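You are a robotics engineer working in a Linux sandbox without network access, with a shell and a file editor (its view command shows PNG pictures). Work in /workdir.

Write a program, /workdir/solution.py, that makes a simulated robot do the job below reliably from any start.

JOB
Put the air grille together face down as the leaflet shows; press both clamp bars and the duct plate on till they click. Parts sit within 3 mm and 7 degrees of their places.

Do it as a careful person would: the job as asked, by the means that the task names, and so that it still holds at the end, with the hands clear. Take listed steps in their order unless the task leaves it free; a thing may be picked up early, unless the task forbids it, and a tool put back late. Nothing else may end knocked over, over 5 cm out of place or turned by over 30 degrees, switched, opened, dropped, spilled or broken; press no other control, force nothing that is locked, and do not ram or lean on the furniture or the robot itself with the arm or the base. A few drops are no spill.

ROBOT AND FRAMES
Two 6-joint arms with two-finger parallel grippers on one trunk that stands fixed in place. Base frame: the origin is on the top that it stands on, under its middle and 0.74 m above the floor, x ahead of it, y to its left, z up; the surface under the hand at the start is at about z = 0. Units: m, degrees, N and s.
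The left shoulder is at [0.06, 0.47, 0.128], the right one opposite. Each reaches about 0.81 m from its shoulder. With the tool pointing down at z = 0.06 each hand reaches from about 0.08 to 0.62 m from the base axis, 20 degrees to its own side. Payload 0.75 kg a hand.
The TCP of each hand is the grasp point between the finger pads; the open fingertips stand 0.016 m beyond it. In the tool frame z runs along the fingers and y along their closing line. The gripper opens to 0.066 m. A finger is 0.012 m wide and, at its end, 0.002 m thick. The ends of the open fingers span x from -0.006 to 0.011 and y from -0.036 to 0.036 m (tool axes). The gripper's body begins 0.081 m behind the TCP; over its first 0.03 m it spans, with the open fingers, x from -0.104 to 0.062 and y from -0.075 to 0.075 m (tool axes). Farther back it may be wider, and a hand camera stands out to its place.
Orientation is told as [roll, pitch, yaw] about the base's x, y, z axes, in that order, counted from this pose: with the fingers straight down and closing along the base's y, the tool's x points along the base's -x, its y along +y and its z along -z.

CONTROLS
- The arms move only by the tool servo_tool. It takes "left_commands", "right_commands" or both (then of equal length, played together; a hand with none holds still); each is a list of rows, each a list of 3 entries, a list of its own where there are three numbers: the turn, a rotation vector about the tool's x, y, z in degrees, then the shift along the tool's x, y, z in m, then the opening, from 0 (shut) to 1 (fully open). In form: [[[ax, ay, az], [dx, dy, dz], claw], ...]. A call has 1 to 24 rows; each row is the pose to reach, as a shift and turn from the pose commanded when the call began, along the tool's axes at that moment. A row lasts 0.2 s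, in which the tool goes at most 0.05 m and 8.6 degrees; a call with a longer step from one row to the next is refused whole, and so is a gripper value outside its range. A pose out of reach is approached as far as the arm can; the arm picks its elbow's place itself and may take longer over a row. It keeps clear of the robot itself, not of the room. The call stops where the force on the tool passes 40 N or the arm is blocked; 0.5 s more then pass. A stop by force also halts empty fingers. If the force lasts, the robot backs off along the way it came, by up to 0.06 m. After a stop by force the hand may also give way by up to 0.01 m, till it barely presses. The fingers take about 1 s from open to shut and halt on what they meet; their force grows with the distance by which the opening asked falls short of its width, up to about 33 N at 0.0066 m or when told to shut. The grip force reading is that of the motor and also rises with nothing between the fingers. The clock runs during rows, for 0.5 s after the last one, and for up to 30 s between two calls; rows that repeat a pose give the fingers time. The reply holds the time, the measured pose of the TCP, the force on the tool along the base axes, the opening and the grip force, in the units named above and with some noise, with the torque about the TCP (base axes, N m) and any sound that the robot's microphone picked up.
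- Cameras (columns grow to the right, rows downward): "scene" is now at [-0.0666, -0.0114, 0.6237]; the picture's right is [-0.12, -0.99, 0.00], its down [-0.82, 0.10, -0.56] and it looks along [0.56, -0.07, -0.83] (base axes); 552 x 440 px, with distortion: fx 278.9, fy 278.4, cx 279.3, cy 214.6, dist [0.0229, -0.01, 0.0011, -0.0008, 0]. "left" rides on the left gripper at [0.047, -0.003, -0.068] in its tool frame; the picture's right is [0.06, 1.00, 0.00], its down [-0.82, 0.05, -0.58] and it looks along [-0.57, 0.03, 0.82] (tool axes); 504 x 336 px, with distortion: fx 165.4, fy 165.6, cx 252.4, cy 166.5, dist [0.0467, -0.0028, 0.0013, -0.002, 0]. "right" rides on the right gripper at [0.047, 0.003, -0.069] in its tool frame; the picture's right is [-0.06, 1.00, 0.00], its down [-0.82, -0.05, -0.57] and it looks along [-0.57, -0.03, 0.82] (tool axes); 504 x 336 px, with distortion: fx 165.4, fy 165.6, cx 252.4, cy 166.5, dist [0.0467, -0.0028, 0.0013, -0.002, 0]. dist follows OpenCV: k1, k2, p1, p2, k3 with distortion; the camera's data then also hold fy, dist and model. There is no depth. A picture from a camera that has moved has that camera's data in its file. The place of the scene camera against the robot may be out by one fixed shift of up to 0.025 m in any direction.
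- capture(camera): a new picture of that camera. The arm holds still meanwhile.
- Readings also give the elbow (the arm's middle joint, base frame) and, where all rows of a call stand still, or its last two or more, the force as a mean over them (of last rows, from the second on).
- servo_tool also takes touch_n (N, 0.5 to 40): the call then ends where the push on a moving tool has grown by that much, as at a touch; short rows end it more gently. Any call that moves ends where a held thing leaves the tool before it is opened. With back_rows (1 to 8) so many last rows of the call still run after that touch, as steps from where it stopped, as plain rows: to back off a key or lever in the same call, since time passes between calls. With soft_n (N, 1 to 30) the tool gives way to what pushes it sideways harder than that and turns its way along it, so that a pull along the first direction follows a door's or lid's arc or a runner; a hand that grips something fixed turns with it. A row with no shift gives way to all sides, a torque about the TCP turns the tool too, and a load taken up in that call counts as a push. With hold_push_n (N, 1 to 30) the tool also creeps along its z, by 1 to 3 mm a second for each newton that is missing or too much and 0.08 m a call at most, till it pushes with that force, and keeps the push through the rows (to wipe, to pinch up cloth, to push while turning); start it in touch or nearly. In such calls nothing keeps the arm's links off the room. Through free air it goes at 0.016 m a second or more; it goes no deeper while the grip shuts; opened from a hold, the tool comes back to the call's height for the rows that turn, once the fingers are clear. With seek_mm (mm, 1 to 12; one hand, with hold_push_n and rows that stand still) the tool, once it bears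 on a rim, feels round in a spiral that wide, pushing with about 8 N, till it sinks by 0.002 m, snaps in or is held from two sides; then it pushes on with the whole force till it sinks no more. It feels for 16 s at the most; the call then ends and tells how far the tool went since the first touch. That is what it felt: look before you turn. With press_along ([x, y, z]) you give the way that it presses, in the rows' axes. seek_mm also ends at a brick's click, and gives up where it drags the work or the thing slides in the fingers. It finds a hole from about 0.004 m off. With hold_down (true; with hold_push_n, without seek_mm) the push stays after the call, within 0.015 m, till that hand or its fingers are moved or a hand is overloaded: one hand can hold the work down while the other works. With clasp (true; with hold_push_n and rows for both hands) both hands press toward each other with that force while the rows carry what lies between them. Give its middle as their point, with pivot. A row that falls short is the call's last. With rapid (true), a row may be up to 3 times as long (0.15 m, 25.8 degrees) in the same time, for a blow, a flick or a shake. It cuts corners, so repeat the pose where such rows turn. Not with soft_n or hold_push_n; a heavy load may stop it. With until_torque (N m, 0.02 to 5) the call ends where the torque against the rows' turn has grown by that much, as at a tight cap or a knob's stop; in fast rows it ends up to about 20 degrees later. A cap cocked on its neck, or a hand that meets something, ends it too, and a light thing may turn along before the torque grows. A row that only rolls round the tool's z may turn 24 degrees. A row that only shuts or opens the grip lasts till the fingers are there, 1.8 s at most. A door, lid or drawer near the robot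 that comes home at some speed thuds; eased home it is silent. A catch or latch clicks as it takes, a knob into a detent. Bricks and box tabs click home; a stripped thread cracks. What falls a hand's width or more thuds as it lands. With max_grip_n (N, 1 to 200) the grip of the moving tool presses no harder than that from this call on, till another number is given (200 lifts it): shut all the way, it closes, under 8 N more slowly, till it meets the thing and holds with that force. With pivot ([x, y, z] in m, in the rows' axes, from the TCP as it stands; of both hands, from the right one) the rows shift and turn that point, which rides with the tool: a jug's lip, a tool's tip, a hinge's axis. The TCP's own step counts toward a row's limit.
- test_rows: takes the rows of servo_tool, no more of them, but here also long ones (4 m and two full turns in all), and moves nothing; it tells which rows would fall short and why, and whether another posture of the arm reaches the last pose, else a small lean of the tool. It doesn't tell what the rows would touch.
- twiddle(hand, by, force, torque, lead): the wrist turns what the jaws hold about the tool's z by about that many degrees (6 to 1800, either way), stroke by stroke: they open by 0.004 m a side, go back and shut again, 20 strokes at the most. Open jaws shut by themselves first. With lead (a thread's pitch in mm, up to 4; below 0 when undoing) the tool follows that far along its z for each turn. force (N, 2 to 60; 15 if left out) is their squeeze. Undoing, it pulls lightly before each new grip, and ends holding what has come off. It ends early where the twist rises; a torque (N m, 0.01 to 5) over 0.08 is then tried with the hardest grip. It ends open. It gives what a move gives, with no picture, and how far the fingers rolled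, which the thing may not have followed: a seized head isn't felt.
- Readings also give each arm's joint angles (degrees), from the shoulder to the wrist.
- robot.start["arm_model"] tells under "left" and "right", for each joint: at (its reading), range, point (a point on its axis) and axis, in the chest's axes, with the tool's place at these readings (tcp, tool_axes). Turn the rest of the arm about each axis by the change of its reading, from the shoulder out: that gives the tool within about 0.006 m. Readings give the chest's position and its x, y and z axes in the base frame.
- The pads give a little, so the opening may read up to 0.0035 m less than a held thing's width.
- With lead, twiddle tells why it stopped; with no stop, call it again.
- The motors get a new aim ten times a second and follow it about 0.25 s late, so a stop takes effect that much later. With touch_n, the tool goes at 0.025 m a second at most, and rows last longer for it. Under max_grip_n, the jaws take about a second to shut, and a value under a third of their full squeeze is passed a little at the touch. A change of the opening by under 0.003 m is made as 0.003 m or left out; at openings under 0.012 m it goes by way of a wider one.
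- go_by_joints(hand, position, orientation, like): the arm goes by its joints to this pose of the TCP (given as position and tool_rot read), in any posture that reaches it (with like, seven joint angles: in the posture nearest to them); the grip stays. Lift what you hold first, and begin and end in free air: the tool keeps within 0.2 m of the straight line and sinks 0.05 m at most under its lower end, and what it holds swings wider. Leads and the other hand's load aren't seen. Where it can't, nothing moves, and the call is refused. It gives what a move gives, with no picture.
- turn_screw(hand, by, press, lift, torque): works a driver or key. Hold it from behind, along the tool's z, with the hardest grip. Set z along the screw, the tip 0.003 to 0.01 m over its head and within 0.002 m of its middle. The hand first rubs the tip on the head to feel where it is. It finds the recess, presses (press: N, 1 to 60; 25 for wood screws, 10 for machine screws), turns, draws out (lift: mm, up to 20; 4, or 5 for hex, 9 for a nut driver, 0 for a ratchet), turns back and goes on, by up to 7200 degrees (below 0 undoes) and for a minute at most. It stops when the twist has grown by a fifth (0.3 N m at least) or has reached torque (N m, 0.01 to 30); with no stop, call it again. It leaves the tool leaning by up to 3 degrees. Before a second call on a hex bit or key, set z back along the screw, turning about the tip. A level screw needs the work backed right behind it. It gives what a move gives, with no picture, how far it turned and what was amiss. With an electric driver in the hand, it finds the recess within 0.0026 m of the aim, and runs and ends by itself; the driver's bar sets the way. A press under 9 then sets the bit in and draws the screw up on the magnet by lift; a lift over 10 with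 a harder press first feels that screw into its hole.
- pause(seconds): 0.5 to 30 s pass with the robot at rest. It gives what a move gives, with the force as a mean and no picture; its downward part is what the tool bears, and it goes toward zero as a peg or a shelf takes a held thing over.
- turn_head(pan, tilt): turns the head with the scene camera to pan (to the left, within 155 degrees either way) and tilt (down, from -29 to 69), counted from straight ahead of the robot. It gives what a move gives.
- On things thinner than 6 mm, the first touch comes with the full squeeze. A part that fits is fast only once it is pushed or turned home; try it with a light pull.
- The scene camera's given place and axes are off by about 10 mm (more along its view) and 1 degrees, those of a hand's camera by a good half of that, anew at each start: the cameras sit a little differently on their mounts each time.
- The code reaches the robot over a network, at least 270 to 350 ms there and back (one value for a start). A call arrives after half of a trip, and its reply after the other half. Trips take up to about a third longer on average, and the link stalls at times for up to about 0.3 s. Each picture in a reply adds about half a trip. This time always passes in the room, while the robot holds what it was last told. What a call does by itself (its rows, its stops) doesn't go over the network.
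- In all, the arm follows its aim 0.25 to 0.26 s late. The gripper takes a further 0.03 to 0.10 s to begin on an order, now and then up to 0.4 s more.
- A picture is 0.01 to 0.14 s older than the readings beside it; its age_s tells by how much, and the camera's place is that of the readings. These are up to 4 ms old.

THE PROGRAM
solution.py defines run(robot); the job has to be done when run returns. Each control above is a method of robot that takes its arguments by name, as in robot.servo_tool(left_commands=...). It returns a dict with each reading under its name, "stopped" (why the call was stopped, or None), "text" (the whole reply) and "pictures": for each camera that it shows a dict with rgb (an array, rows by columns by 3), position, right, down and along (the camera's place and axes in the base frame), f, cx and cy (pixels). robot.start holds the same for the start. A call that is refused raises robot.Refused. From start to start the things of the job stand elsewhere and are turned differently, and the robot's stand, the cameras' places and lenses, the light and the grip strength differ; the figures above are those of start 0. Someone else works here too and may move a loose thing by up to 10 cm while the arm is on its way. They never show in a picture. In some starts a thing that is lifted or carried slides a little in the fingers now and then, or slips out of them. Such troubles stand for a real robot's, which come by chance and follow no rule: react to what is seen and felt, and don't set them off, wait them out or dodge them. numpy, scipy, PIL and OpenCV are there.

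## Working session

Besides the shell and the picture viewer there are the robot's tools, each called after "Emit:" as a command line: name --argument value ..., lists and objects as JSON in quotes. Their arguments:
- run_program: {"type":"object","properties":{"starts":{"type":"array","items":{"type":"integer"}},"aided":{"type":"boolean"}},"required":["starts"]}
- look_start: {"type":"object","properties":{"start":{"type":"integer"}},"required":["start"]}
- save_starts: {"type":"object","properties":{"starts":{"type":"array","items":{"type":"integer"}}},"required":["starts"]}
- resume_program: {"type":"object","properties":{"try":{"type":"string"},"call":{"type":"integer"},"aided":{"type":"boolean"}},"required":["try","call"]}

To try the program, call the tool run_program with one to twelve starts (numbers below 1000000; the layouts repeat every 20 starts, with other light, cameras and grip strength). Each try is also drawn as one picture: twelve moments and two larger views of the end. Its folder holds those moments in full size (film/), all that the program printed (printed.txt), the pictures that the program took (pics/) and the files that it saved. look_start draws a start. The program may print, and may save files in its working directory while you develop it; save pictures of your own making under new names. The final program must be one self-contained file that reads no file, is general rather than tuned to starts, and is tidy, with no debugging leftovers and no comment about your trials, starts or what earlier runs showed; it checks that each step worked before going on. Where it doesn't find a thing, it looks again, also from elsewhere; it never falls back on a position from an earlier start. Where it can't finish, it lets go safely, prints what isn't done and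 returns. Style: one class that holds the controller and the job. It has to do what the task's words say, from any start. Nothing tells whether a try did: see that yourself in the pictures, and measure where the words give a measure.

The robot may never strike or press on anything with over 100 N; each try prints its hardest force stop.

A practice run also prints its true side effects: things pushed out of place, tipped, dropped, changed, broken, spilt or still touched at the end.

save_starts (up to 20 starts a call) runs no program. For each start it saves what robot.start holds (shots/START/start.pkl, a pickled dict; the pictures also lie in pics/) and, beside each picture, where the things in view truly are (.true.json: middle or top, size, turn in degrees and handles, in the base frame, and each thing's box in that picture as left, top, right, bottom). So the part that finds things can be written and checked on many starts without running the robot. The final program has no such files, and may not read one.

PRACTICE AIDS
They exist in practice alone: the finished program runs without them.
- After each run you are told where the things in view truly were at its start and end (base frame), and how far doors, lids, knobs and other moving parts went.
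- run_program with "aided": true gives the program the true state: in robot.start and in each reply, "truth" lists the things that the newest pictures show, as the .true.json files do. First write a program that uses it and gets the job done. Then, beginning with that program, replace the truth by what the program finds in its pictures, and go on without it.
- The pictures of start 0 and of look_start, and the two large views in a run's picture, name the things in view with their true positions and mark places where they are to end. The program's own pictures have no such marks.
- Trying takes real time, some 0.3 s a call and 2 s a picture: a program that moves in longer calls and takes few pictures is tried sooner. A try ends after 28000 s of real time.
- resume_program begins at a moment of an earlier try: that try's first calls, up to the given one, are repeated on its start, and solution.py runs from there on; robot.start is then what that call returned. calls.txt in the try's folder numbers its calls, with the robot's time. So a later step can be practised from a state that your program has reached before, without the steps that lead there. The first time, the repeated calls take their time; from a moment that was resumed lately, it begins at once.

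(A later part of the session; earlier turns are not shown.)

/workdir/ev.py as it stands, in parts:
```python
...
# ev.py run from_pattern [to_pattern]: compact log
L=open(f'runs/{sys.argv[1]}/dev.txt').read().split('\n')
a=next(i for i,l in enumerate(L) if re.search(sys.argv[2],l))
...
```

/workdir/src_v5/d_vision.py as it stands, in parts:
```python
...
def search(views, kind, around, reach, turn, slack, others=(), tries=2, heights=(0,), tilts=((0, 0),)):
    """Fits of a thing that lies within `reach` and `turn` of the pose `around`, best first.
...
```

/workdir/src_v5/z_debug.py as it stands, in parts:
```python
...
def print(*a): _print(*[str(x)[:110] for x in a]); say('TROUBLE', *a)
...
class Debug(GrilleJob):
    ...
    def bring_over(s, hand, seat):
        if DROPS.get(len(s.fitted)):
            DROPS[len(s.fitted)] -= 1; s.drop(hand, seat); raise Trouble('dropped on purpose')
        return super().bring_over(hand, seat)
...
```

```bash
cd /workdir; cat > ev2.py <<'E'
import sys,re
# ev2.py run [from] [to]: key events only
L=open(f'runs/{sys.argv[1]}/dev.txt').read().split('\n');look='';out=[];on=False;frm=sys.argv[2] if len(sys.argv)>2 else 'DROP|TROUBLE'
for l in L:
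    l=re.sub(r' +',' ',l).strip().replace('[ ','[').replace(' ]',']')
    if l.startswith('look'): look=l.split()[1]
    if re.search(frm,l): on=True
    if on and re.match(r'DROP|TROUBLE|>> (HUNT|hand|put)|PLAN|grip \w+ 0|CHECK|#\d+|pressed',l):
        if l.startswith('CHECK'): l=l[:12]+l[-5:]
        if 'on purpose' not in l: out.append(f'L{look} '+l.replace('>> ','').replace('servo_tool !! ','')[:130])
    if l.startswith('CHECK') and l.endswith('True') and on: on=False;out.append('--')
print('\n'.join(out))
E
python ev2.py 025_start62 | head -24;  python ev2.py 025_start60;  python ev2.py 025_start65
```

```text
L19 DROP 0.21 [222.1 229. 80.6 -0.4 3.2 -84.8]
L23 HUNT True SLAT [220.3 233.1 18.] yaw -86 tilt 6 truth [217. 234. 19.] yaw -85.0 tilt 0
L24 PLAN left SLAT 1 lean 10 at [222.1 234.2 10.1 5. -3.5 -85.2] tidy False
L25 grip left 0 -> 7.2 #85 33.3
L25 TROUBLE the fingers missed the slat
L29 HUNT True SLAT [219. 233.6 17.8] yaw -90 tilt 7 truth [216. 234. 19.] yaw -89.0 tilt 0
L30 PLAN left SLAT 1 lean 10 at [221.3 234.5 9.8 5.6 -5.1 -89.8] tidy False
L31 grip left 0 -> 7.0 #107 32.5
L31 TROUBLE the fingers missed the slat
L35 HUNT True SLAT [218.8 233. 17.5] yaw -90 tilt 7 truth [215. 234. 19.] yaw -89.0 tilt 0
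L36 PLAN left SLAT 1 lean 10 at [221.2 234. 9. 5.3 -5.5 -89.9] tidy False
L37 grip left 0 -> 7.0 #126 33.2
L37 TROUBLE the fingers missed the slat
L41 HUNT True SLAT [218.9 234. 17.9] yaw -91 tilt 7 truth [215. 235. 19.] yaw -90.0 tilt 0
L42 PLAN left SLAT 1 lean 10 at [221.1 234.7 9.5 5.6 -5.5 -90.2] tidy False
L43 grip left 0 -> 7.2 #146 33.1
L43 TROUBLE the fingers missed the slat
L47 HUNT True SLAT [218.4 233.5 17.8] yaw -91 tilt 6 truth [215. 235. 19.] yaw -90.0 tilt 0
L48 PLAN left SLAT 1 lean 10 at [220.8 234.2 8.2 4.9 -5.1 -90.] tidy False
L49 grip left 0 -> 7.2 #169 32.7
L49 TROUBLE the fingers missed the slat
L53 HUNT True SLAT [218.4 233.5 17.8] yaw -91 tilt 7 truth [215. 235. 19.] yaw -90.0 tilt 0
L54 PLAN left SLAT 1 lean 10 at [220.6 235. 10.4 5.7 -5.3 -90.4] tidy False
L55 grip left 0 -> 7.2 #189 33.1
L18 DROP 0.82 [301.1 67.3 73. -0.2 -5. 92.5]
L22 HUNT True FLAT_SLAT [289.9 45.9 27.] yaw 125 tilt 19 truth [284. 46. 27.] yaw -55.0 tilt 90
L23 PLAN right FLAT_SLAT 1 lean 0 at [290.1 48.7 25.2 21.9 -8.9 123.5] tidy False
L24 grip right 0 -> 18.9 #83 30.7
L24 hand_over ['right'] {} #84
L26 PLAN left SLAT 1 lean 20 at [293.9 -6.7 128.3 1.2 -68.9 -165.2] tidy False
L27 grip left 0 -> 1.9 #98 31.2
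L35 CHECK slat [ True
--
L51 DROP 0.32 [364.9 201.4 70.6 1.8 -4.5 89.4]
L55 HUNT True FLAT_SLAT [354.5 189.6 16.1] yaw 94 tilt 27 truth [350. 189. 16.] yaw -86.0 tilt 58
L56 PLAN left FLAT_SLAT 4 lean 0 at [355.9 191.1 14.7 21.5 21.8 92.4] tidy False
L57 grip left 0 -> 0.0 #198 24.2
L57 TROUBLE the fingers missed the slat
L61 HUNT True FLAT_SLAT [354.6 189.7 15.6] yaw 94 tilt 24 truth [350. 189. 16.] yaw -87.0 tilt 58
L62 PLAN left FLAT_SLAT 4 lean 0 at [353.9 194. 13.8 18.9 18.9 92.5] tidy False
L63 grip left 0 -> 18.9 #220 30.8
L63 hand_over ['left'] {} #221
L65 PLAN right SLAT 4 lean 20 at [285.9 10.7 132.7 1.7 -73. 163.2] tidy False
L66 grip right 0 -> 1.9 #235 31.0
L71 TROUBLE the slat did not go in
L85 CHECK slat [ True
--
L102 DROP 0.32 [421.2 198.6 60.1 7.6 -6.6 118.5]
L106 HUNT True BAR [465.2 271.7 14.8] yaw 90 tilt 6 truth [460. 270. 14.] yaw 0.0 tilt 0
L107 PLAN left BAR 7 lean 10 at [464.6 271.3 7.7 -5. -3.8 90.3] tidy False
L108 grip left 0 -> 10.9 #400 30.6
L112 grip left 0 -> 10.9 #419 31.0
L112 #423 ['heard: snap'] {'hold_push_n': 22}
L112 pressed [2.7 -2.6 -1.5] [-3.0, 3.8, 4.1]
L113 CHECK clamp  True
--
L163 TROUBLE The grille is assembled.
L17 DROP 0.18 [230.4 175.1 83.5 0.9 1.3 -90.2]
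L21 HUNT True SLAT [236.7 178.4 20.8] yaw -91 tilt 12 truth [234. 179. 26.] yaw -90.0 tilt 5
L22 PLAN left SLAT 1 lean 10 at [238.6 190.4 7.6 -0.8 -13.5 -89.6] tidy False
L23 grip left 0 -> 4.6 #81 32.8
L23 TROUBLE the fingers missed the slat
L27 HUNT True SLAT [237.4 176.4 21.4] yaw -90 tilt 13 truth [234. 178. 26.] yaw -89.0 tilt 5
L28 PLAN left SLAT 1 lean 10 at [239.6 187.3 8.9 0.5 -14.4 -88.7] tidy False
L29 grip left 0 -> 4.6 #102 32.6
L29 TROUBLE the fingers missed the slat
L33 HUNT True SLAT [239.3 176.4 20.5] yaw -90 tilt 14 truth [236. 177. 26.] yaw -89.0 tilt 5
L34 PLAN left SLAT 1 lean 10 at [241.3 171.4 14.9 -0.2 -15.3 -88.6] tidy False
L35 grip left 0 -> 1.7 #126 33.1
L41 TROUBLE the slat did not go in
L41 put_back ['left'] {} #155
L45 HUNT True SLAT [238.9 172.5 25.2] yaw -89 tilt 10 truth [238. 174. 26.] yaw -88.0 tilt 12
L46 PLAN left SLAT 1 lean 10 at [241.8 171.5 13.9 3.6 -11. -88.1] tidy False
L47 grip left 0 -> 4.3 #183 33.2
L47 TROUBLE the fingers missed the slat
L51 HUNT True SLAT [239.2 171.7 25.7] yaw -89 tilt 9 truth [237. 173. 26.] yaw -89.0 tilt 5
L52 PLAN left SLAT 1 lean 10 at [241.4 170.6 15.7 1.8 -10. -88.6] tidy False
L53 grip left 0 -> 1.7 #204 33.1
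L59 CHECK slat [ True
--
L75 DROP 0.53 [299.9 94.2 79.8 1.4 2.1 -90.7]
L79 HUNT True FLAT_SLAT [306.6 103.1 33.6] yaw -88 tilt 14 truth [307. 105. 34.] yaw -88.0 tilt 90
L80 PLAN right FLAT_SLAT 4 lean 25 at [307. 102.6 37.5 -11.9 -10.3 -89.1] tidy False
L81 grip right 0 -> 18.8 #315 32.9
L81 hand_over ['right'] {} #316
L83 PLAN left SLAT 4 lean 20 at [294.3 -7.8 123.9 0.2 -71.9 -164.7] tidy False
L84 grip left 0 -> 2.0 #333 33.4
L89 CHECK slat [ True
--
L107 DROP 0.76 [350.9 -17.9 76.1 6.3 -6.5 156.2]
L111 HUNT True BAR [343.2 -2. 47.8] yaw 166 tilt 15 truth [346. -1. 45.] yaw 0.0 tilt 87
L112 PLAN right BAR 7 lean 10 at [344.3 -2.7 42.9 -21. -5.9 165.4] tidy False
L113 grip right 0 -> 8.9 #450 33.0
L113 hand_over ['right'] {} #451
L115 PLAN left BAR 7 lean 20 at [288.2 -0.5 130.3 0.1 -73.4 -161.8] tidy False
L116 grip left 0 -> 10.9 #471 32.7
L121 grip left 0 -> 10.9 #498 33.3
L121 #502 ['heard: snap'] {'hold_push_n': 22}
L121 pressed [1.9 -5.2 -2.2] [-0.9, 4.2, 3.8]
L122 CHECK clamp  True
--
L158 TROUBLE The grille is assembled.
```

```bash
cd /workdir; python - <<'E'
import glob,re
for f in sorted(glob.glob('runs/*/dev.txt')):
    L=open(f).read().split('\n')
    for i,l in enumerate(L):
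        if 'left the tool' in l and '!!' in l or 'slipped' in l:
            g=max([j for j in range(i) if re.search(r'grip \w+ 0',L[j])] or [0]);p=[x for x in L[:i] if x.startswith('PLAN')]
            h=[x for x in L[i:] if 'HUNT' in x][:1]
            print(f[5:-8],p[-1][:28] if p else '','| grip',re.findall(r'#\d+',L[g]),'looks since',sum('look' in x for x in L[g:i]),l.strip()[:50],h[0][8:110] if h else '')
E
ls runs | cut -c1-3 | uniq -c | tr '\n' ' '; python ev2.py 025_start64
```

```text
015_start0 PLAN duct plate [ 0.  0. 36. | grip ['#5'] looks since 90 #311 servo_tool !! stopped in row 5 (right hand):  
017_start25 PLAN slat 1 lean 10 at [199. | grip ['#5'] looks since 24 #62 servo_tool !! stopped in row 6 (left hand): th 
017_start26 PLAN slat 0 lean 20 at [225. | grip ['#5'] looks since 47 #168 servo_tool !! stopped in row 9 (left hand): t 
017_start34 PLAN slat 4 lean 10 at [340. | grip ['#5'] looks since 60 #151 servo_tool !! stopped in row 5 (left hand): t 
017_start34 PLAN duct plate 10 lean 0 at | grip ['#5'] looks since 151 #417 servo_tool !! stopped in row 6 (right hand):  
018_start0 PLAN left BAR 8 lean 10 at [ | grip ['#255'] looks since 0 #256 servo_tool !! stopped in row 5 (left hand): t 
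018_start10 PLAN left SLAT 6 lean 10 at  | grip ['#187'] looks since 0 #188 servo_tool !! stopped in row 5 (left hand): t 
018_start3 PLAN right BAR 8 lean 10 at  | grip ['#647'] looks since 0 TROUBLE clamp bar: the clamp bar has slipped out 
023_start44 PLAN left SLAT 2 lean 10 at  | grip ['#84'] looks since 0 #85 servo_tool !! ['stopped in row 4 (left hand):  True SLAT [224.1 239.3  19.1] yaw -89 tilt 10 truth [222. 241.  19.] yaw -89.0 tilt 0
023_start45 PLAN left SLAT 4 lean 10 at  | grip ['#133'] looks since 0 #134 servo_tool !! ['stopped in row 5 (left hand): True SLAT [286.8 217.   23.2] yaw 90 tilt 10 truth [284. 220.  24.] yaw -89.0 tilt 3
023_start47 PLAN right PLATE 10 lean 0 a | grip ['#451'] looks since 1 #455 servo_tool !! ['stopped in row 7 (right hand) True PLATE [ 457.3 -151.2   32.1] yaw 19 tilt 1 truth [ 452. -156.   32.] yaw -72.0 tilt 0
024_start54 PLAN left SLAT 1 lean 10 at  | grip ['#59'] looks since 0 #60 servo_tool !! ['stopped in row 5 (left hand):  True SLAT [255.7 272.7  19.3] yaw -90 tilt 2 truth [254. 271.  19.] yaw -90.0 tilt 0
025_start64 PLAN left SLAT 3 lean 10 at  | grip ['#154'] looks since 0 #155 servo_tool !! ['stopped in row 5 (left hand): True FLAT_SLAT [239.8 234.9  12.2] yaw 92 tilt 28 truth [238. 239.  16.] yaw -89.0 tilt 123
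025_start64 PLAN left BAR 7 lean 10 at [ | grip ['#398'] looks since 3 #407 servo_tool !! ['stops so far: 1, the hardest  True BAR [291.5  40.3  36.4] yaw -175 tilt 3 truth [284.  40.  34.] yaw -85.0 tilt 177
      1 002       1 003       1 004       1 005       1 006       1 007       5 008       2 009       1 010       1 011       1 012       1 013       3 014       8 015       6 016      12 017       6 018       8 019       1 020       6 021       1 022      10 023      10 024       6 025 L17 DROP 0.63 [246.6 70.2 87.4 -2.1 -4.3 87.7]
L21 HUNT True FLAT_SLAT [219.2 89.5 33.7] yaw 66 tilt 18 truth [216. 92. 34.] yaw -115.0 tilt 99
L22 PLAN right FLAT_SLAT 1 lean 20 at [220.4 91.3 34.8 -15.5 10.6 66.3] tidy False
L23 grip right 0 -> 18.7 #74 32.5
L23 hand_over ['right'] {} #75
L25 PLAN left SLAT 1 lean 20 at [291.6 -8.3 131.5 0.9 -74.9 -163.6] tidy False
L26 grip left 0 -> 2.2 #95 33.2
L32 CHECK slat [ True
--
L42 TROUBLE stopped in row 5 (left hand): the held thing left the tool; the commanded pose is now the measured one
L46 HUNT True FLAT_SLAT [239.8 234.9 12.2] yaw 92 tilt 28 truth [238. 239. 16.] yaw -89.0 tilt 123
L47 PLAN left FLAT_SLAT 3 lean 0 at [240. 239. 12.6 -22.2 -22.7 89.6] tidy False
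L48 #175 ['stops so far: 1, the hardest at 42 N', 'stopped in row 8 (left hand): the force on the tool passed its limit at 42 N (the r
L48 TROUBLE stopped in row 8 (left hand): the force on the tool passed its limit at 42 N (the readings are from after the stop); the c
L48 #176 ['stops so far: 1, the hardest at 42 N'] {}
L48 #177 go_by_joints !! ['stops so far: 1, the hardest at 42 N'] {}
L48 #178 go_by_joints !! ['stops so far: 1, the hardest at 42 N'] {}
L48 #179 ['stops so far: 1, the hardest at 42 N'] {}
L48 #180 ['stops so far: 1, the hardest at 42 N'] {}
L49 #182 ['stops so far: 1, the hardest at 42 N'] {}
L49 #183 ['stops so far: 1, the hardest at 42 N'] {}
L50 #185 ['stops so far: 1, the hardest at 42 N'] {}
L51 #187 ['stops so far: 1, the hardest at 42 N'] {}
L52 HUNT True FLAT_SLAT [240.1 234.7 11.8] yaw 92 tilt 28 truth [238. 239. 16.] yaw -89.0 tilt 123
L52 #189 ['stops so far: 1, the hardest at 42 N'] {}
L52 #190 ['stops so far: 1, the hardest at 42 N'] {}
L52 #191 ['stops so far: 1, the hardest at 42 N'] {}
L53 #193 ['stops so far: 1, the hardest at 42 N'] {}
L53 #194 ['stops so far: 1, the hardest at 42 N'] {}
L53 PLAN left FLAT_SLAT 3 lean 0 at [244.6 242.7 13.8 -21.7 -23. 89.6] tidy False
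L53 #195 ['stops so far: 1, the hardest at 42 N'] {}
L54 #197 ['stops so far: 1, the hardest at 42 N'] {}
L54 #198 ['stops so far: 1, the hardest at 42 N'] {}
L54 #199 ['stops so far: 1, the hardest at 42 N'] {}
L54 #200 ['stops so far: 1, the hardest at 42 N'] {}
L54 grip left 0 -> 18.7 #200 32.5
L54 #201 ['stops so far: 1, the hardest at 42 N'] {}
L54 hand_over ['left'] {} #201
L54 #202 ['stops so far: 1, the hardest at 42 N'] {}
L54 #203 ['stops so far: 1, the hardest at 42 N'] {}
L54 #204 ['stops so far: 1, the hardest at 42 N'] {}
L54 #205 ['stops so far: 1, the hardest at 42 N'] {}
L54 #206 ['stops so far: 1, the hardest at 42 N'] {}
L55 #208 ['stops so far: 1, the hardest at 42 N'] {}
L56 PLAN right SLAT 3 lean 20 at [287.4 9.9 132.2 -0.3 -73.3 163.7] tidy False
L56 #210 ['stops so far: 1, the hardest at 42 N'] {}
L57 #212 ['stops so far: 1, the hardest at 42 N'] {}
L57 #213 ['stops so far: 1, the hardest at 42 N'] {}
L57 #214 ['stops so far: 1, the hardest at 42 N'] {}
L57 #215 ['stops so far: 1, the hardest at 42 N'] {}
L57 #216 ['stops so far: 1, the hardest at 42 N'] {}
L57 #217 ['stops so far: 1, the hardest at 42 N'] {}
L57 #218 ['stops so far: 1, the hardest at 42 N'] {}
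L57 grip right 0 -> 1.8 #218 33.6
L57 #219 ['stops so far: 1, the hardest at 42 N'] {}
L57 #220 ['stops so far: 1, the hardest at 42 N'] {}
L57 #221 ['stops so far: 1, the hardest at 42 N'] {}
L57 #222 ['stops so far: 1, the hardest at 42 N'] {}
L58 #224 ['stops so far: 1, the hardest at 42 N'] {}
L58 #225 ['stops so far: 1, the hardest at 42 N'] {}
L58 #226 ['stops so far: 1, the hardest at 42 N'] {}
L58 #227 ['stops so far: 1, the hardest at 42 N'] {}
L58 #228 ['stops so far: 1, the hardest at 42 N'] {}
L59 #230 ['stops so far: 1, the hardest at 42 N'] {}
L59 #231 ['stops so far: 1, the hardest at 42 N'] {}
L60 #233 ['stops so far: 1, the hardest at 42 N'] {}
L61 #235 ['stops so far: 1, the hardest at 42 N'] {}
L61 #236 ['stops so far: 1, the hardest at 42 N'] {}
L61 #237 ['stops so far: 1, the hardest at 42 N'] {}
L62 #239 ['stops so far: 1, the hardest at 42 N'] {}
L62 #240 ['stops so far: 1, the hardest at 42 N'] {}
L62 #241 ['stops so far: 1, the hardest at 42 N'] {}
L63 CHECK slat [ True
--
L65 DROP 0.61 [317.9 85.6 79.6 -1.6 -4.7 87.4]
L65 #252 ['stops so far: 1, the hardest at 42 N'] {}
L65 #253 ['stops so far: 1, the hardest at 42 N'] {}
L65 #254 ['stops so far: 1, the hardest at 42 N'] {}
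L65 #255 go_by_joints !! ['stops so far: 1, the hardest at 42 N'] {}
L65 #256 go_by_joints !! ['stops so far: 1, the hardest at 42 N'] {}
L65 #257 ['stops so far: 1, the hardest at 42 N'] {}
L65 #258 ['stops so far: 1, the hardest at 42 N'] {}
L66 #260 ['stops so far: 1, the hardest at 42 N'] {}
L66 #261 ['stops so far: 1, the hardest at 42 N'] {}
L67 #263 ['stops so far: 1, the hardest at 42 N'] {}
L68 #265 ['stops so far: 1, the hardest at 42 N'] {}
L69 HUNT True FLAT_SLAT [301.6 86.4 43.] yaw 87 tilt 9 truth [297. 87. 43.] yaw -94.0 tilt 92
L69 #267 ['stops so far: 1, the hardest at 42 N'] {}
L69 #268 ['stops so far: 1, the hardest at 42 N'] {}
L70 PLAN right FLAT_SLAT 4 lean 20 at [302.9 87.8 42.7 -5.6 8.3 86.2] tidy False
L70 #270 ['stops so far: 1, the hardest at 42 N'] {}
L71 #272 ['stops so far: 1, the hardest at 42 N'] {}
L71 #273 ['stops so far: 1, the hardest at 42 N'] {}
L71 #274 ['stops so far: 1, the hardest at 42 N'] {}
L71 grip right 0 -> 18.7 #274 33.4
L71 #275 ['stops so far: 1, the hardest at 42 N'] {}
L71 hand_over ['right'] {} #275
L71 #276 ['stops so far: 1, the hardest at 42 N'] {}
L71 #277 ['stops so far: 1, the hardest at 42 N'] {}
L71 #278 ['stops so far: 1, the hardest at 42 N'] {}
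L71 #279 ['stops so far: 1, the hardest at 42 N'] {}
L71 #280 ['stops so far: 1, the hardest at 42 N'] {}
L72 #282 ['stops so far: 1, the hardest at 42 N'] {}
L73 PLAN left SLAT 4 lean 20 at [292.7 -8.3 129.3 0.4 -74.5 -163.7] tidy False
L73 #284 ['stops so far: 1, the hardest at 42 N'] {}
L74 #286 ['stops so far: 1, the hardest at 42 N'] {}
L74 #287 ['stops so far: 1, the hardest at 42 N'] {}
L74 #288 ['stops so far: 1, the hardest at 42 N'] {}
L74 #289 ['stops so far: 1, the hardest at 42 N'] {}
L74 #290 ['stops so far: 1, the hardest at 42 N'] {}
L74 #291 ['stops so far: 1, the hardest at 42 N'] {}
L74 #292 ['stops so far: 1, the hardest at 42 N'] {}
L74 #293 ['stops so far: 1, the hardest at 42 N'] {}
L74 #294 ['stops so far: 1, the hardest at 42 N'] {}
L74 #295 ['stops so far: 1, the hardest at 42 N'] {}
L74 #296 ['stops so far: 1, the hardest at 42 N'] {}
L74 grip left 0 -> 2.2 #296 32.9
L74 #297 ['stops so far: 1, the hardest at 42 N'] {}
L74 #298 ['stops so far: 1, the hardest at 42 N'] {}
L74 #299 ['stops so far: 1, the hardest at 42 N'] {}
L74 #300 ['stops so far: 1, the hardest at 42 N'] {}
L75 #302 ['stops so far: 1, the hardest at 42 N'] {}
L75 #303 ['stops so far: 1, the hardest at 42 N'] {}
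L75 #304 ['stops so far: 1, the hardest at 42 N'] {}
L76 #306 ['stops so far: 1, the hardest at 42 N'] {}
L77 #308 ['stops so far: 1, the hardest at 42 N'] {}
L77 #309 ['stops so far: 1, the hardest at 42 N'] {}
L77 #310 ['stops so far: 1, the hardest at 42 N'] {}
L77 #311 ['stops so far: 1, the hardest at 42 N'] {}
L78 #313 ['stops so far: 1, the hardest at 42 N'] {}
L78 #314 ['stops so far: 1, the hardest at 42 N'] {}
L78 #315 ['stops so far: 1, the hardest at 42 N'] {}
L79 CHECK slat [ True
--
L95 DROP 0.68 [349.9 82.3 66.1 3.3 -8.4 150.]
L95 #373 ['stops so far: 1, the hardest at 42 N'] {}
L95 #374 ['stops so far: 1, the hardest at 42 N'] {}
L95 #375 ['stops so far: 1, the hardest at 42 N'] {}
L95 #376 go_by_joints !! ['stops so far: 1, the hardest at 42 N'] {}
L95 #377 go_by_joints !! ['stops so far: 1, the hardest at 42 N'] {}
L95 #378 ['stops so far: 1, the hardest at 42 N'] {}
L95 #379 ['stops so far: 1, the hardest at 42 N'] {}
L96 #381 ['stops so far: 1, the hardest at 42 N'] {}
L96 #382 ['stops so far: 1, the hardest at 42 N'] {}
L97 #384 ['stops so far: 1, the hardest at 42 N'] {}
L98 #386 ['stops so far: 1, the hardest at 42 N'] {}
L99 HUNT True BAR [355.9 117. 6.3] yaw 176 tilt 6 truth [353. 116. 5.] yaw -94.0 tilt 180
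L99 #388 ['stops so far: 1, the hardest at 42 N'] {}
L100 PLAN left BAR 7 lean 10 at [358.4 119. -3.3 1.5 -9.9 176.1] tidy False
L100 #390 ['stops so far: 1, the hardest at 42 N'] {}
L101 #392 ['stops so far: 1, the hardest at 42 N'] {}
L101 #393 ['stops so far: 1, the hardest at 42 N'] {}
L101 #394 ['stops so far: 1, the hardest at 42 N'] {}
L101 #395 ['stops so far: 1, the hardest at 42 N'] {}
L101 #396 ['stops so far: 1, the hardest at 42 N'] {}
L101 #397 ['stops so far: 1, the hardest at 42 N'] {}
L101 #398 ['stops so far: 1, the hardest at 42 N'] {}
L101 grip left 0 -> 10.4 #398 33.1
L101 #399 ['stops so far: 1, the hardest at 42 N'] {}
L101 #400 ['stops so far: 1, the hardest at 42 N'] {}
L102 #402 ['stops so far: 1, the hardest at 42 N'] {}
L102 #403 ['stops so far: 1, the hardest at 42 N'] {}
L103 #405 ['stops so far: 1, the hardest at 42 N'] {}
L104 #407 ['stops so far: 1, the hardest at 42 N', 'stopped in row 3 (left hand): the held thing left the tool; the commanded pose is n
L104 TROUBLE stopped in row 3 (left hand): the held thing left the tool; the commanded pose is now the measured one
L104 #408 ['stops so far: 1, the hardest at 42 N'] {}
L104 #409 go_by_joints !! ['stops so far: 1, the hardest at 42 N'] {}
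L104 #410 go_by_joints !! ['stops so far: 1, the hardest at 42 N'] {}
L104 #411 ['stops so far: 1, the hardest at 42 N'] {}
L104 #412 ['stops so far: 1, the hardest at 42 N'] {}
L105 #414 ['stops so far: 1, the hardest at 42 N'] {}
L105 #415 ['stops so far: 1, the hardest at 42 N'] {}
L106 #417 ['stops so far: 1, the hardest at 42 N'] {}
L107 #419 ['stops so far: 1, the hardest at 42 N'] {}
L108 HUNT True BAR [291.5 40.3 36.4] yaw -175 tilt 3 truth [284. 40. 34.] yaw -85.0 tilt 177
L108 #421 ['stops so far: 1, the hardest at 42 N'] {}
L109 PLAN left BAR 7 lean 10 at [290.6 40.6 31.7 -3.7 -2.1 -174.8] tidy False
L109 #423 ['stops so far: 1, the hardest at 42 N'] {}
L110 #425 ['stops so far: 1, the hardest at 42 N'] {}
L110 #426 ['stops so far: 1, the hardest at 42 N'] {}
L110 #427 ['stops so far: 1, the hardest at 42 N'] {}
L110 grip left 0 -> 10.8 #427 33.8
L110 #428 ['stops so far: 1, the hardest at 42 N'] {}
L110 #429 ['stops so far: 1, the hardest at 42 N'] {}
L111 #431 ['stops so far: 1, the hardest at 42 N'] {}
L111 #432 ['stops so far: 1, the hardest at 42 N'] {}
L111 #433 ['stops so far: 1, the hardest at 42 N'] {}
L112 #435 ['stops so far: 1, the hardest at 42 N'] {}
L113 #437 ['stops so far: 1, the hardest at 42 N'] {}
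L114 #439 ['stops so far: 1, the hardest at 42 N'] {}
L115 #441 ['stops so far: 1, the hardest at 42 N'] {}
L115 #442 ['stops so far: 1, the hardest at 42 N'] {}
L115 #443 ['stops so far: 1, the hardest at 42 N'] {}
L115 #444 ['stops so far: 1, the hardest at 42 N'] {}
L115 #445 ['stops so far: 1, the hardest at 42 N'] {}
L115 #446 ['stops so far: 1, the hardest at 42 N'] {}
L115 #447 ['stops so far: 1, the hardest at 42 N'] {}
L115 grip left 0 -> 10.8 #447 32.5
L115 #448 ['stops so far: 1, the hardest at 42 N'] {'hold_push_n': 10}
L115 #449 ['stops so far: 1, the hardest at 42 N'] {'hold_push_n': 14}
L115 #450 ['stops so far: 1, the hardest at 42 N'] {'hold_push_n': 18}
L115 #451 ['stops so far: 1, the hardest at 42 N'] {'hold_push_n': 22}
L115 #452 ['stops so far: 1, the hardest at 42 N'] {'hold_push_n': 26}
L115 #453 ['stops so far: 1, the hardest at 42 N'] {'hold_push_n': 30}
L115 #454 ['stops so far: 1, the hardest at 42 N'] {'hold_push_n': 30}
L115 #455 ['stops so far: 1, the hardest at 42 N'] {'hold_push_n': 2}
L115 pressed [1.5 -2.3 -0.8] [-1.5, 1.9, 5.0]
L115 #456 ['stops so far: 1, the hardest at 42 N'] {}
L115 #457 go_by_joints !! ['stops so far: 1, the hardest at 42 N'] {}
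L115 #458 ['stops so far: 1, the hardest at 42 N'] {}
L116 #460 ['stops so far: 1, the hardest at 42 N'] {}
L116 #461 ['stops so far: 1, the hardest at 42 N'] {}
L116 #462 ['stops so far: 1, the hardest at 42 N'] {}
L116 #463 ['stops so far: 1, the hardest at 42 N'] {}
L116 #464 ['stops so far: 1, the hardest at 42 N'] {}
L117 #466 ['stops so far: 1, the hardest at 42 N'] {}
L118 #468 ['stops so far: 1, the hardest at 42 N'] {}
L119 #470 ['stops so far: 1, the hardest at 42 N'] {}
L119 #471 ['stops so far: 1, the hardest at 42 N'] {}
L119 #472 ['stops so far: 1, the hardest at 42 N'] {}
L119 grip left 0 -> 10.8 #472 33.3
L119 #473 ['stops so far: 1, the hardest at 42 N'] {'hold_push_n': 10}
L119 #474 ['stops so far: 1, the hardest at 42 N'] {'hold_push_n': 14}
L119 #475 ['stops so far: 1, the hardest at 42 N'] {'hold_push_n': 18}
L119 #476 ['stops so far: 1, the hardest at 42 N'] {'hold_push_n': 22}
L119 #477 ['stops so far: 1, the hardest at 42 N'] {'hold_push_n': 26}
L119 #478 ['stops so far: 1, the hardest at 42 N'] {'hold_push_n': 30}
L119 #479 ['stops so far: 1, the hardest at 42 N'] {'hold_push_n': 30}
L119 #480 ['stops so far: 1, the hardest at 42 N'] {'hold_push_n': 2}
L119 pressed [1.7 -3.6 -0.9] [-1.0, 2.3, 4.4]
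L119 #481 ['stops so far: 1, the hardest at 42 N'] {}
L119 #482 go_by_joints !! ['stops so far: 1, the hardest at 42 N'] {}
L119 hand_over ['left'] {} #482
L119 #483 ['stops so far: 1, the hardest at 42 N'] {}
L119 #484 ['stops so far: 1, the hardest at 42 N'] {}
L119 #485 ['stops so far: 1, the hardest at 42 N'] {}
L119 #486 ['stops so far: 1, the hardest at 42 N'] {}
L120 #488 ['stops so far: 1, the hardest at 42 N'] {}
L121 PLAN right SIDEWAYS_BAR 7 lean 20 at [288. 3.5 131.1 1.2 -74.1 162.3] tidy False
L121 #490 ['stops so far: 1, the hardest at 42 N'] {}
L122 #492 ['stops so far: 1, the hardest at 42 N'] {}
L122 #493 ['stops so far: 1, the hardest at 42 N'] {}
L122 #494 ['stops so far: 1, the hardest at 42 N'] {}
L122 #495 ['stops so far: 1, the hardest at 42 N'] {}
L122 #496 ['stops so far: 1, the hardest at 42 N'] {}
L122 #497 ['stops so far: 1, the hardest at 42 N'] {}
L122 grip right 0 -> 9.0 #497 32.8
L122 #498 ['stops so far: 1, the hardest at 42 N'] {}
L122 #499 ['stops so far: 1, the hardest at 42 N'] {}
L122 #500 ['stops so far: 1, the hardest at 42 N'] {}
L122 hand_over ['right'] {} #500
L122 #501 ['stops so far: 1, the hardest at 42 N'] {}
L122 #502 ['stops so far: 1, the hardest at 42 N'] {}
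L122 #503 ['stops so far: 1, the hardest at 42 N'] {}
L122 #504 ['stops so far: 1, the hardest at 42 N'] {}
L122 #505 ['stops so far: 1, the hardest at 42 N'] {}
L123 #507 ['stops so far: 1, the hardest at 42 N'] {}
L124 PLAN left BAR 7 lean 20 at [290.1 -4.4 137.4 0.5 -76.6 -161.8] tidy False
L124 #509 ['stops so far: 1, the hardest at 42 N'] {}
L125 #511 ['stops so far: 1, the hardest at 42 N'] {}
L125 #512 ['stops so far: 1, the hardest at 42 N'] {}
L125 #513 ['stops so far: 1, the hardest at 42 N'] {}
L125 #514 ['stops so far: 1, the hardest at 42 N'] {}
L125 #515 ['stops so far: 1, the hardest at 42 N'] {}
L125 #516 ['stops so far: 1, the hardest at 42 N'] {}
L125 #517 ['stops so far: 1, the hardest at 42 N'] {}
L125 #518 ['stops so far: 1, the hardest at 42 N'] {}
L125 #519 ['stops so far: 1, the hardest at 42 N'] {}
L125 #520 ['stops so far: 1, the hardest at 42 N'] {}
L125 #521 ['stops so far: 1, the hardest at 42 N'] {}
L125 grip left 0 -> 11.5 #521 33.1
L125 #522 ['stops so far: 1, the hardest at 42 N'] {}
L125 #523 ['stops so far: 1, the hardest at 42 N'] {}
L125 #524 ['stops so far: 1, the hardest at 42 N'] {}
L125 #525 ['stops so far: 1, the hardest at 42 N'] {}
L125 #526 ['stops so far: 1, the hardest at 42 N'] {}
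L126 #528 ['stops so far: 1, the hardest at 42 N'] {}
L126 #529 ['stops so far: 1, the hardest at 42 N'] {}
L127 TROUBLE the frame is not where it was
L127 #531 go_by_joints !! ['stops so far: 1, the hardest at 42 N'] {}
L127 #532 ['stops so far: 1, the hardest at 42 N'] {}
L127 #533 go_by_joints !! ['stops so far: 1, the hardest at 42 N'] {}
L127 #534 ['stops so far: 1, the hardest at 42 N'] {}
L127 #535 ['stops so far: 1, the hardest at 42 N'] {}
L128 #537 ['stops so far: 1, the hardest at 42 N'] {}
L128 #538 ['stops so far: 1, the hardest at 42 N'] {}
L129 #540 ['stops so far: 1, the hardest at 42 N'] {}
L129 #541 ['stops so far: 1, the hardest at 42 N'] {}
L129 #542 ['stops so far: 1, the hardest at 42 N'] {}
L130 #544 ['stops so far: 1, the hardest at 42 N'] {}
L130 #545 ['stops so far: 1, the hardest at 42 N'] {}
L130 #546 ['stops so far: 1, the hardest at 42 N'] {}
L130 #547 ['stops so far: 1, the hardest at 42 N'] {}
L130 #548 ['stops so far: 1, the hardest at 42 N'] {}
L131 #550 ['stops so far: 1, the hardest at 42 N'] {}
L131 #551 ['stops so far: 1, the hardest at 42 N'] {}
L132 #553 ['stops so far: 1, the hardest at 42 N'] {}
L133 #555 ['stops so far: 1, the hardest at 42 N'] {}
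L134 #557 ['stops so far: 1, the hardest at 42 N'] {}
L134 #558 ['stops so far: 1, the hardest at 42 N'] {}
L134 #559 ['stops so far: 1, the hardest at 42 N'] {}
L134 #560 ['stops so far: 1, the hardest at 42 N'] {}
L134 grip left 0 -> 10.8 #560 33.7
L134 #561 ['stops so far: 1, the hardest at 42 N'] {'hold_push_n': 10}
L134 #562 ['heard: snap', 'stops so far: 1, the hardest at 42 N'] {'hold_push_n': 14}
L134 #563 ['stops so far: 1, the hardest at 42 N'] {'hold_push_n': 2}
L134 pressed [1.3 -1.9 -1.5] [-1.3, 3.4, 4.2]
L134 #564 ['stops so far: 1, the hardest at 42 N'] {}
L134 #565 ['stops so far: 1, the hardest at 42 N'] {}
L134 #566 go_by_joints !! ['stops so far: 1, the hardest at 42 N'] {}
L134 #567 ['stops so far: 1, the hardest at 42 N'] {}
L135 CHECK clamp  True
--
L170 TROUBLE The grille is assembled.
```

```bash
cd /workdir; ls; cat build.sh; wc -l src/*
```

```text
build.sh
c1.py
c2.py
c3.py
c4.py
c5.py
chk.py
dev.py
e1.pkl
e1.py
e2.pkl
e2.py
e3.py
e4.py
e5.py
ev.py
ev2.py
explore_body.py
frame_cal.pkl
frame_cal2.pkl
geo.py
h0.pkl
h0.py
h1.pkl
h1.py
h2.py
h3.py
hd.py
j1.py
j2.py
j3.py
j4.py
k0.pkl
k0.py
k1.py
k2.py
k2f.py
kin.py
lay.py
lg.py
lib0.py
m1.py
m2.py
m3.py
m4.py
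m5.py
m6.py
m7.py
m8.py
mont.py
pics
runs
sh.py
shots
shp.py
solution.py
src
src_v1
src_v2
src_v3
src_v4
src_v5
start0
t1.pkl
t1.py
t10.py
t11.py
t2.py
t3.py
t4.py
t5.py
t6.py
t7.py
t8.py
t9.py
t_new.py
tr.py
u1.py
u2.py
u3.py
u4.py
undefined.py
v
x_collect.py
x_fine.py
x_press.py
zoom.py
#!/bin/bash
cd /workdir
if [ "$1" = dev ]; then cat src/[a-f]_*.py src/z_debug.py | sed "s/^#DROPS/$2/" > solution.py; else cat src/[a-f]_*.py > solution.py; fi
python -c "import ast;ast.parse(open('solution.py').read())"; wc -l solution.py; python undefined.py solution.py
   57 src/a_geom.py
   93 src/b_shape.py
   94 src/c_parts.py
  315 src/d_vision.py
  131 src/e_arm.py
  741 src/f_job.py
  120 src/z_debug.py
 1551 total
```

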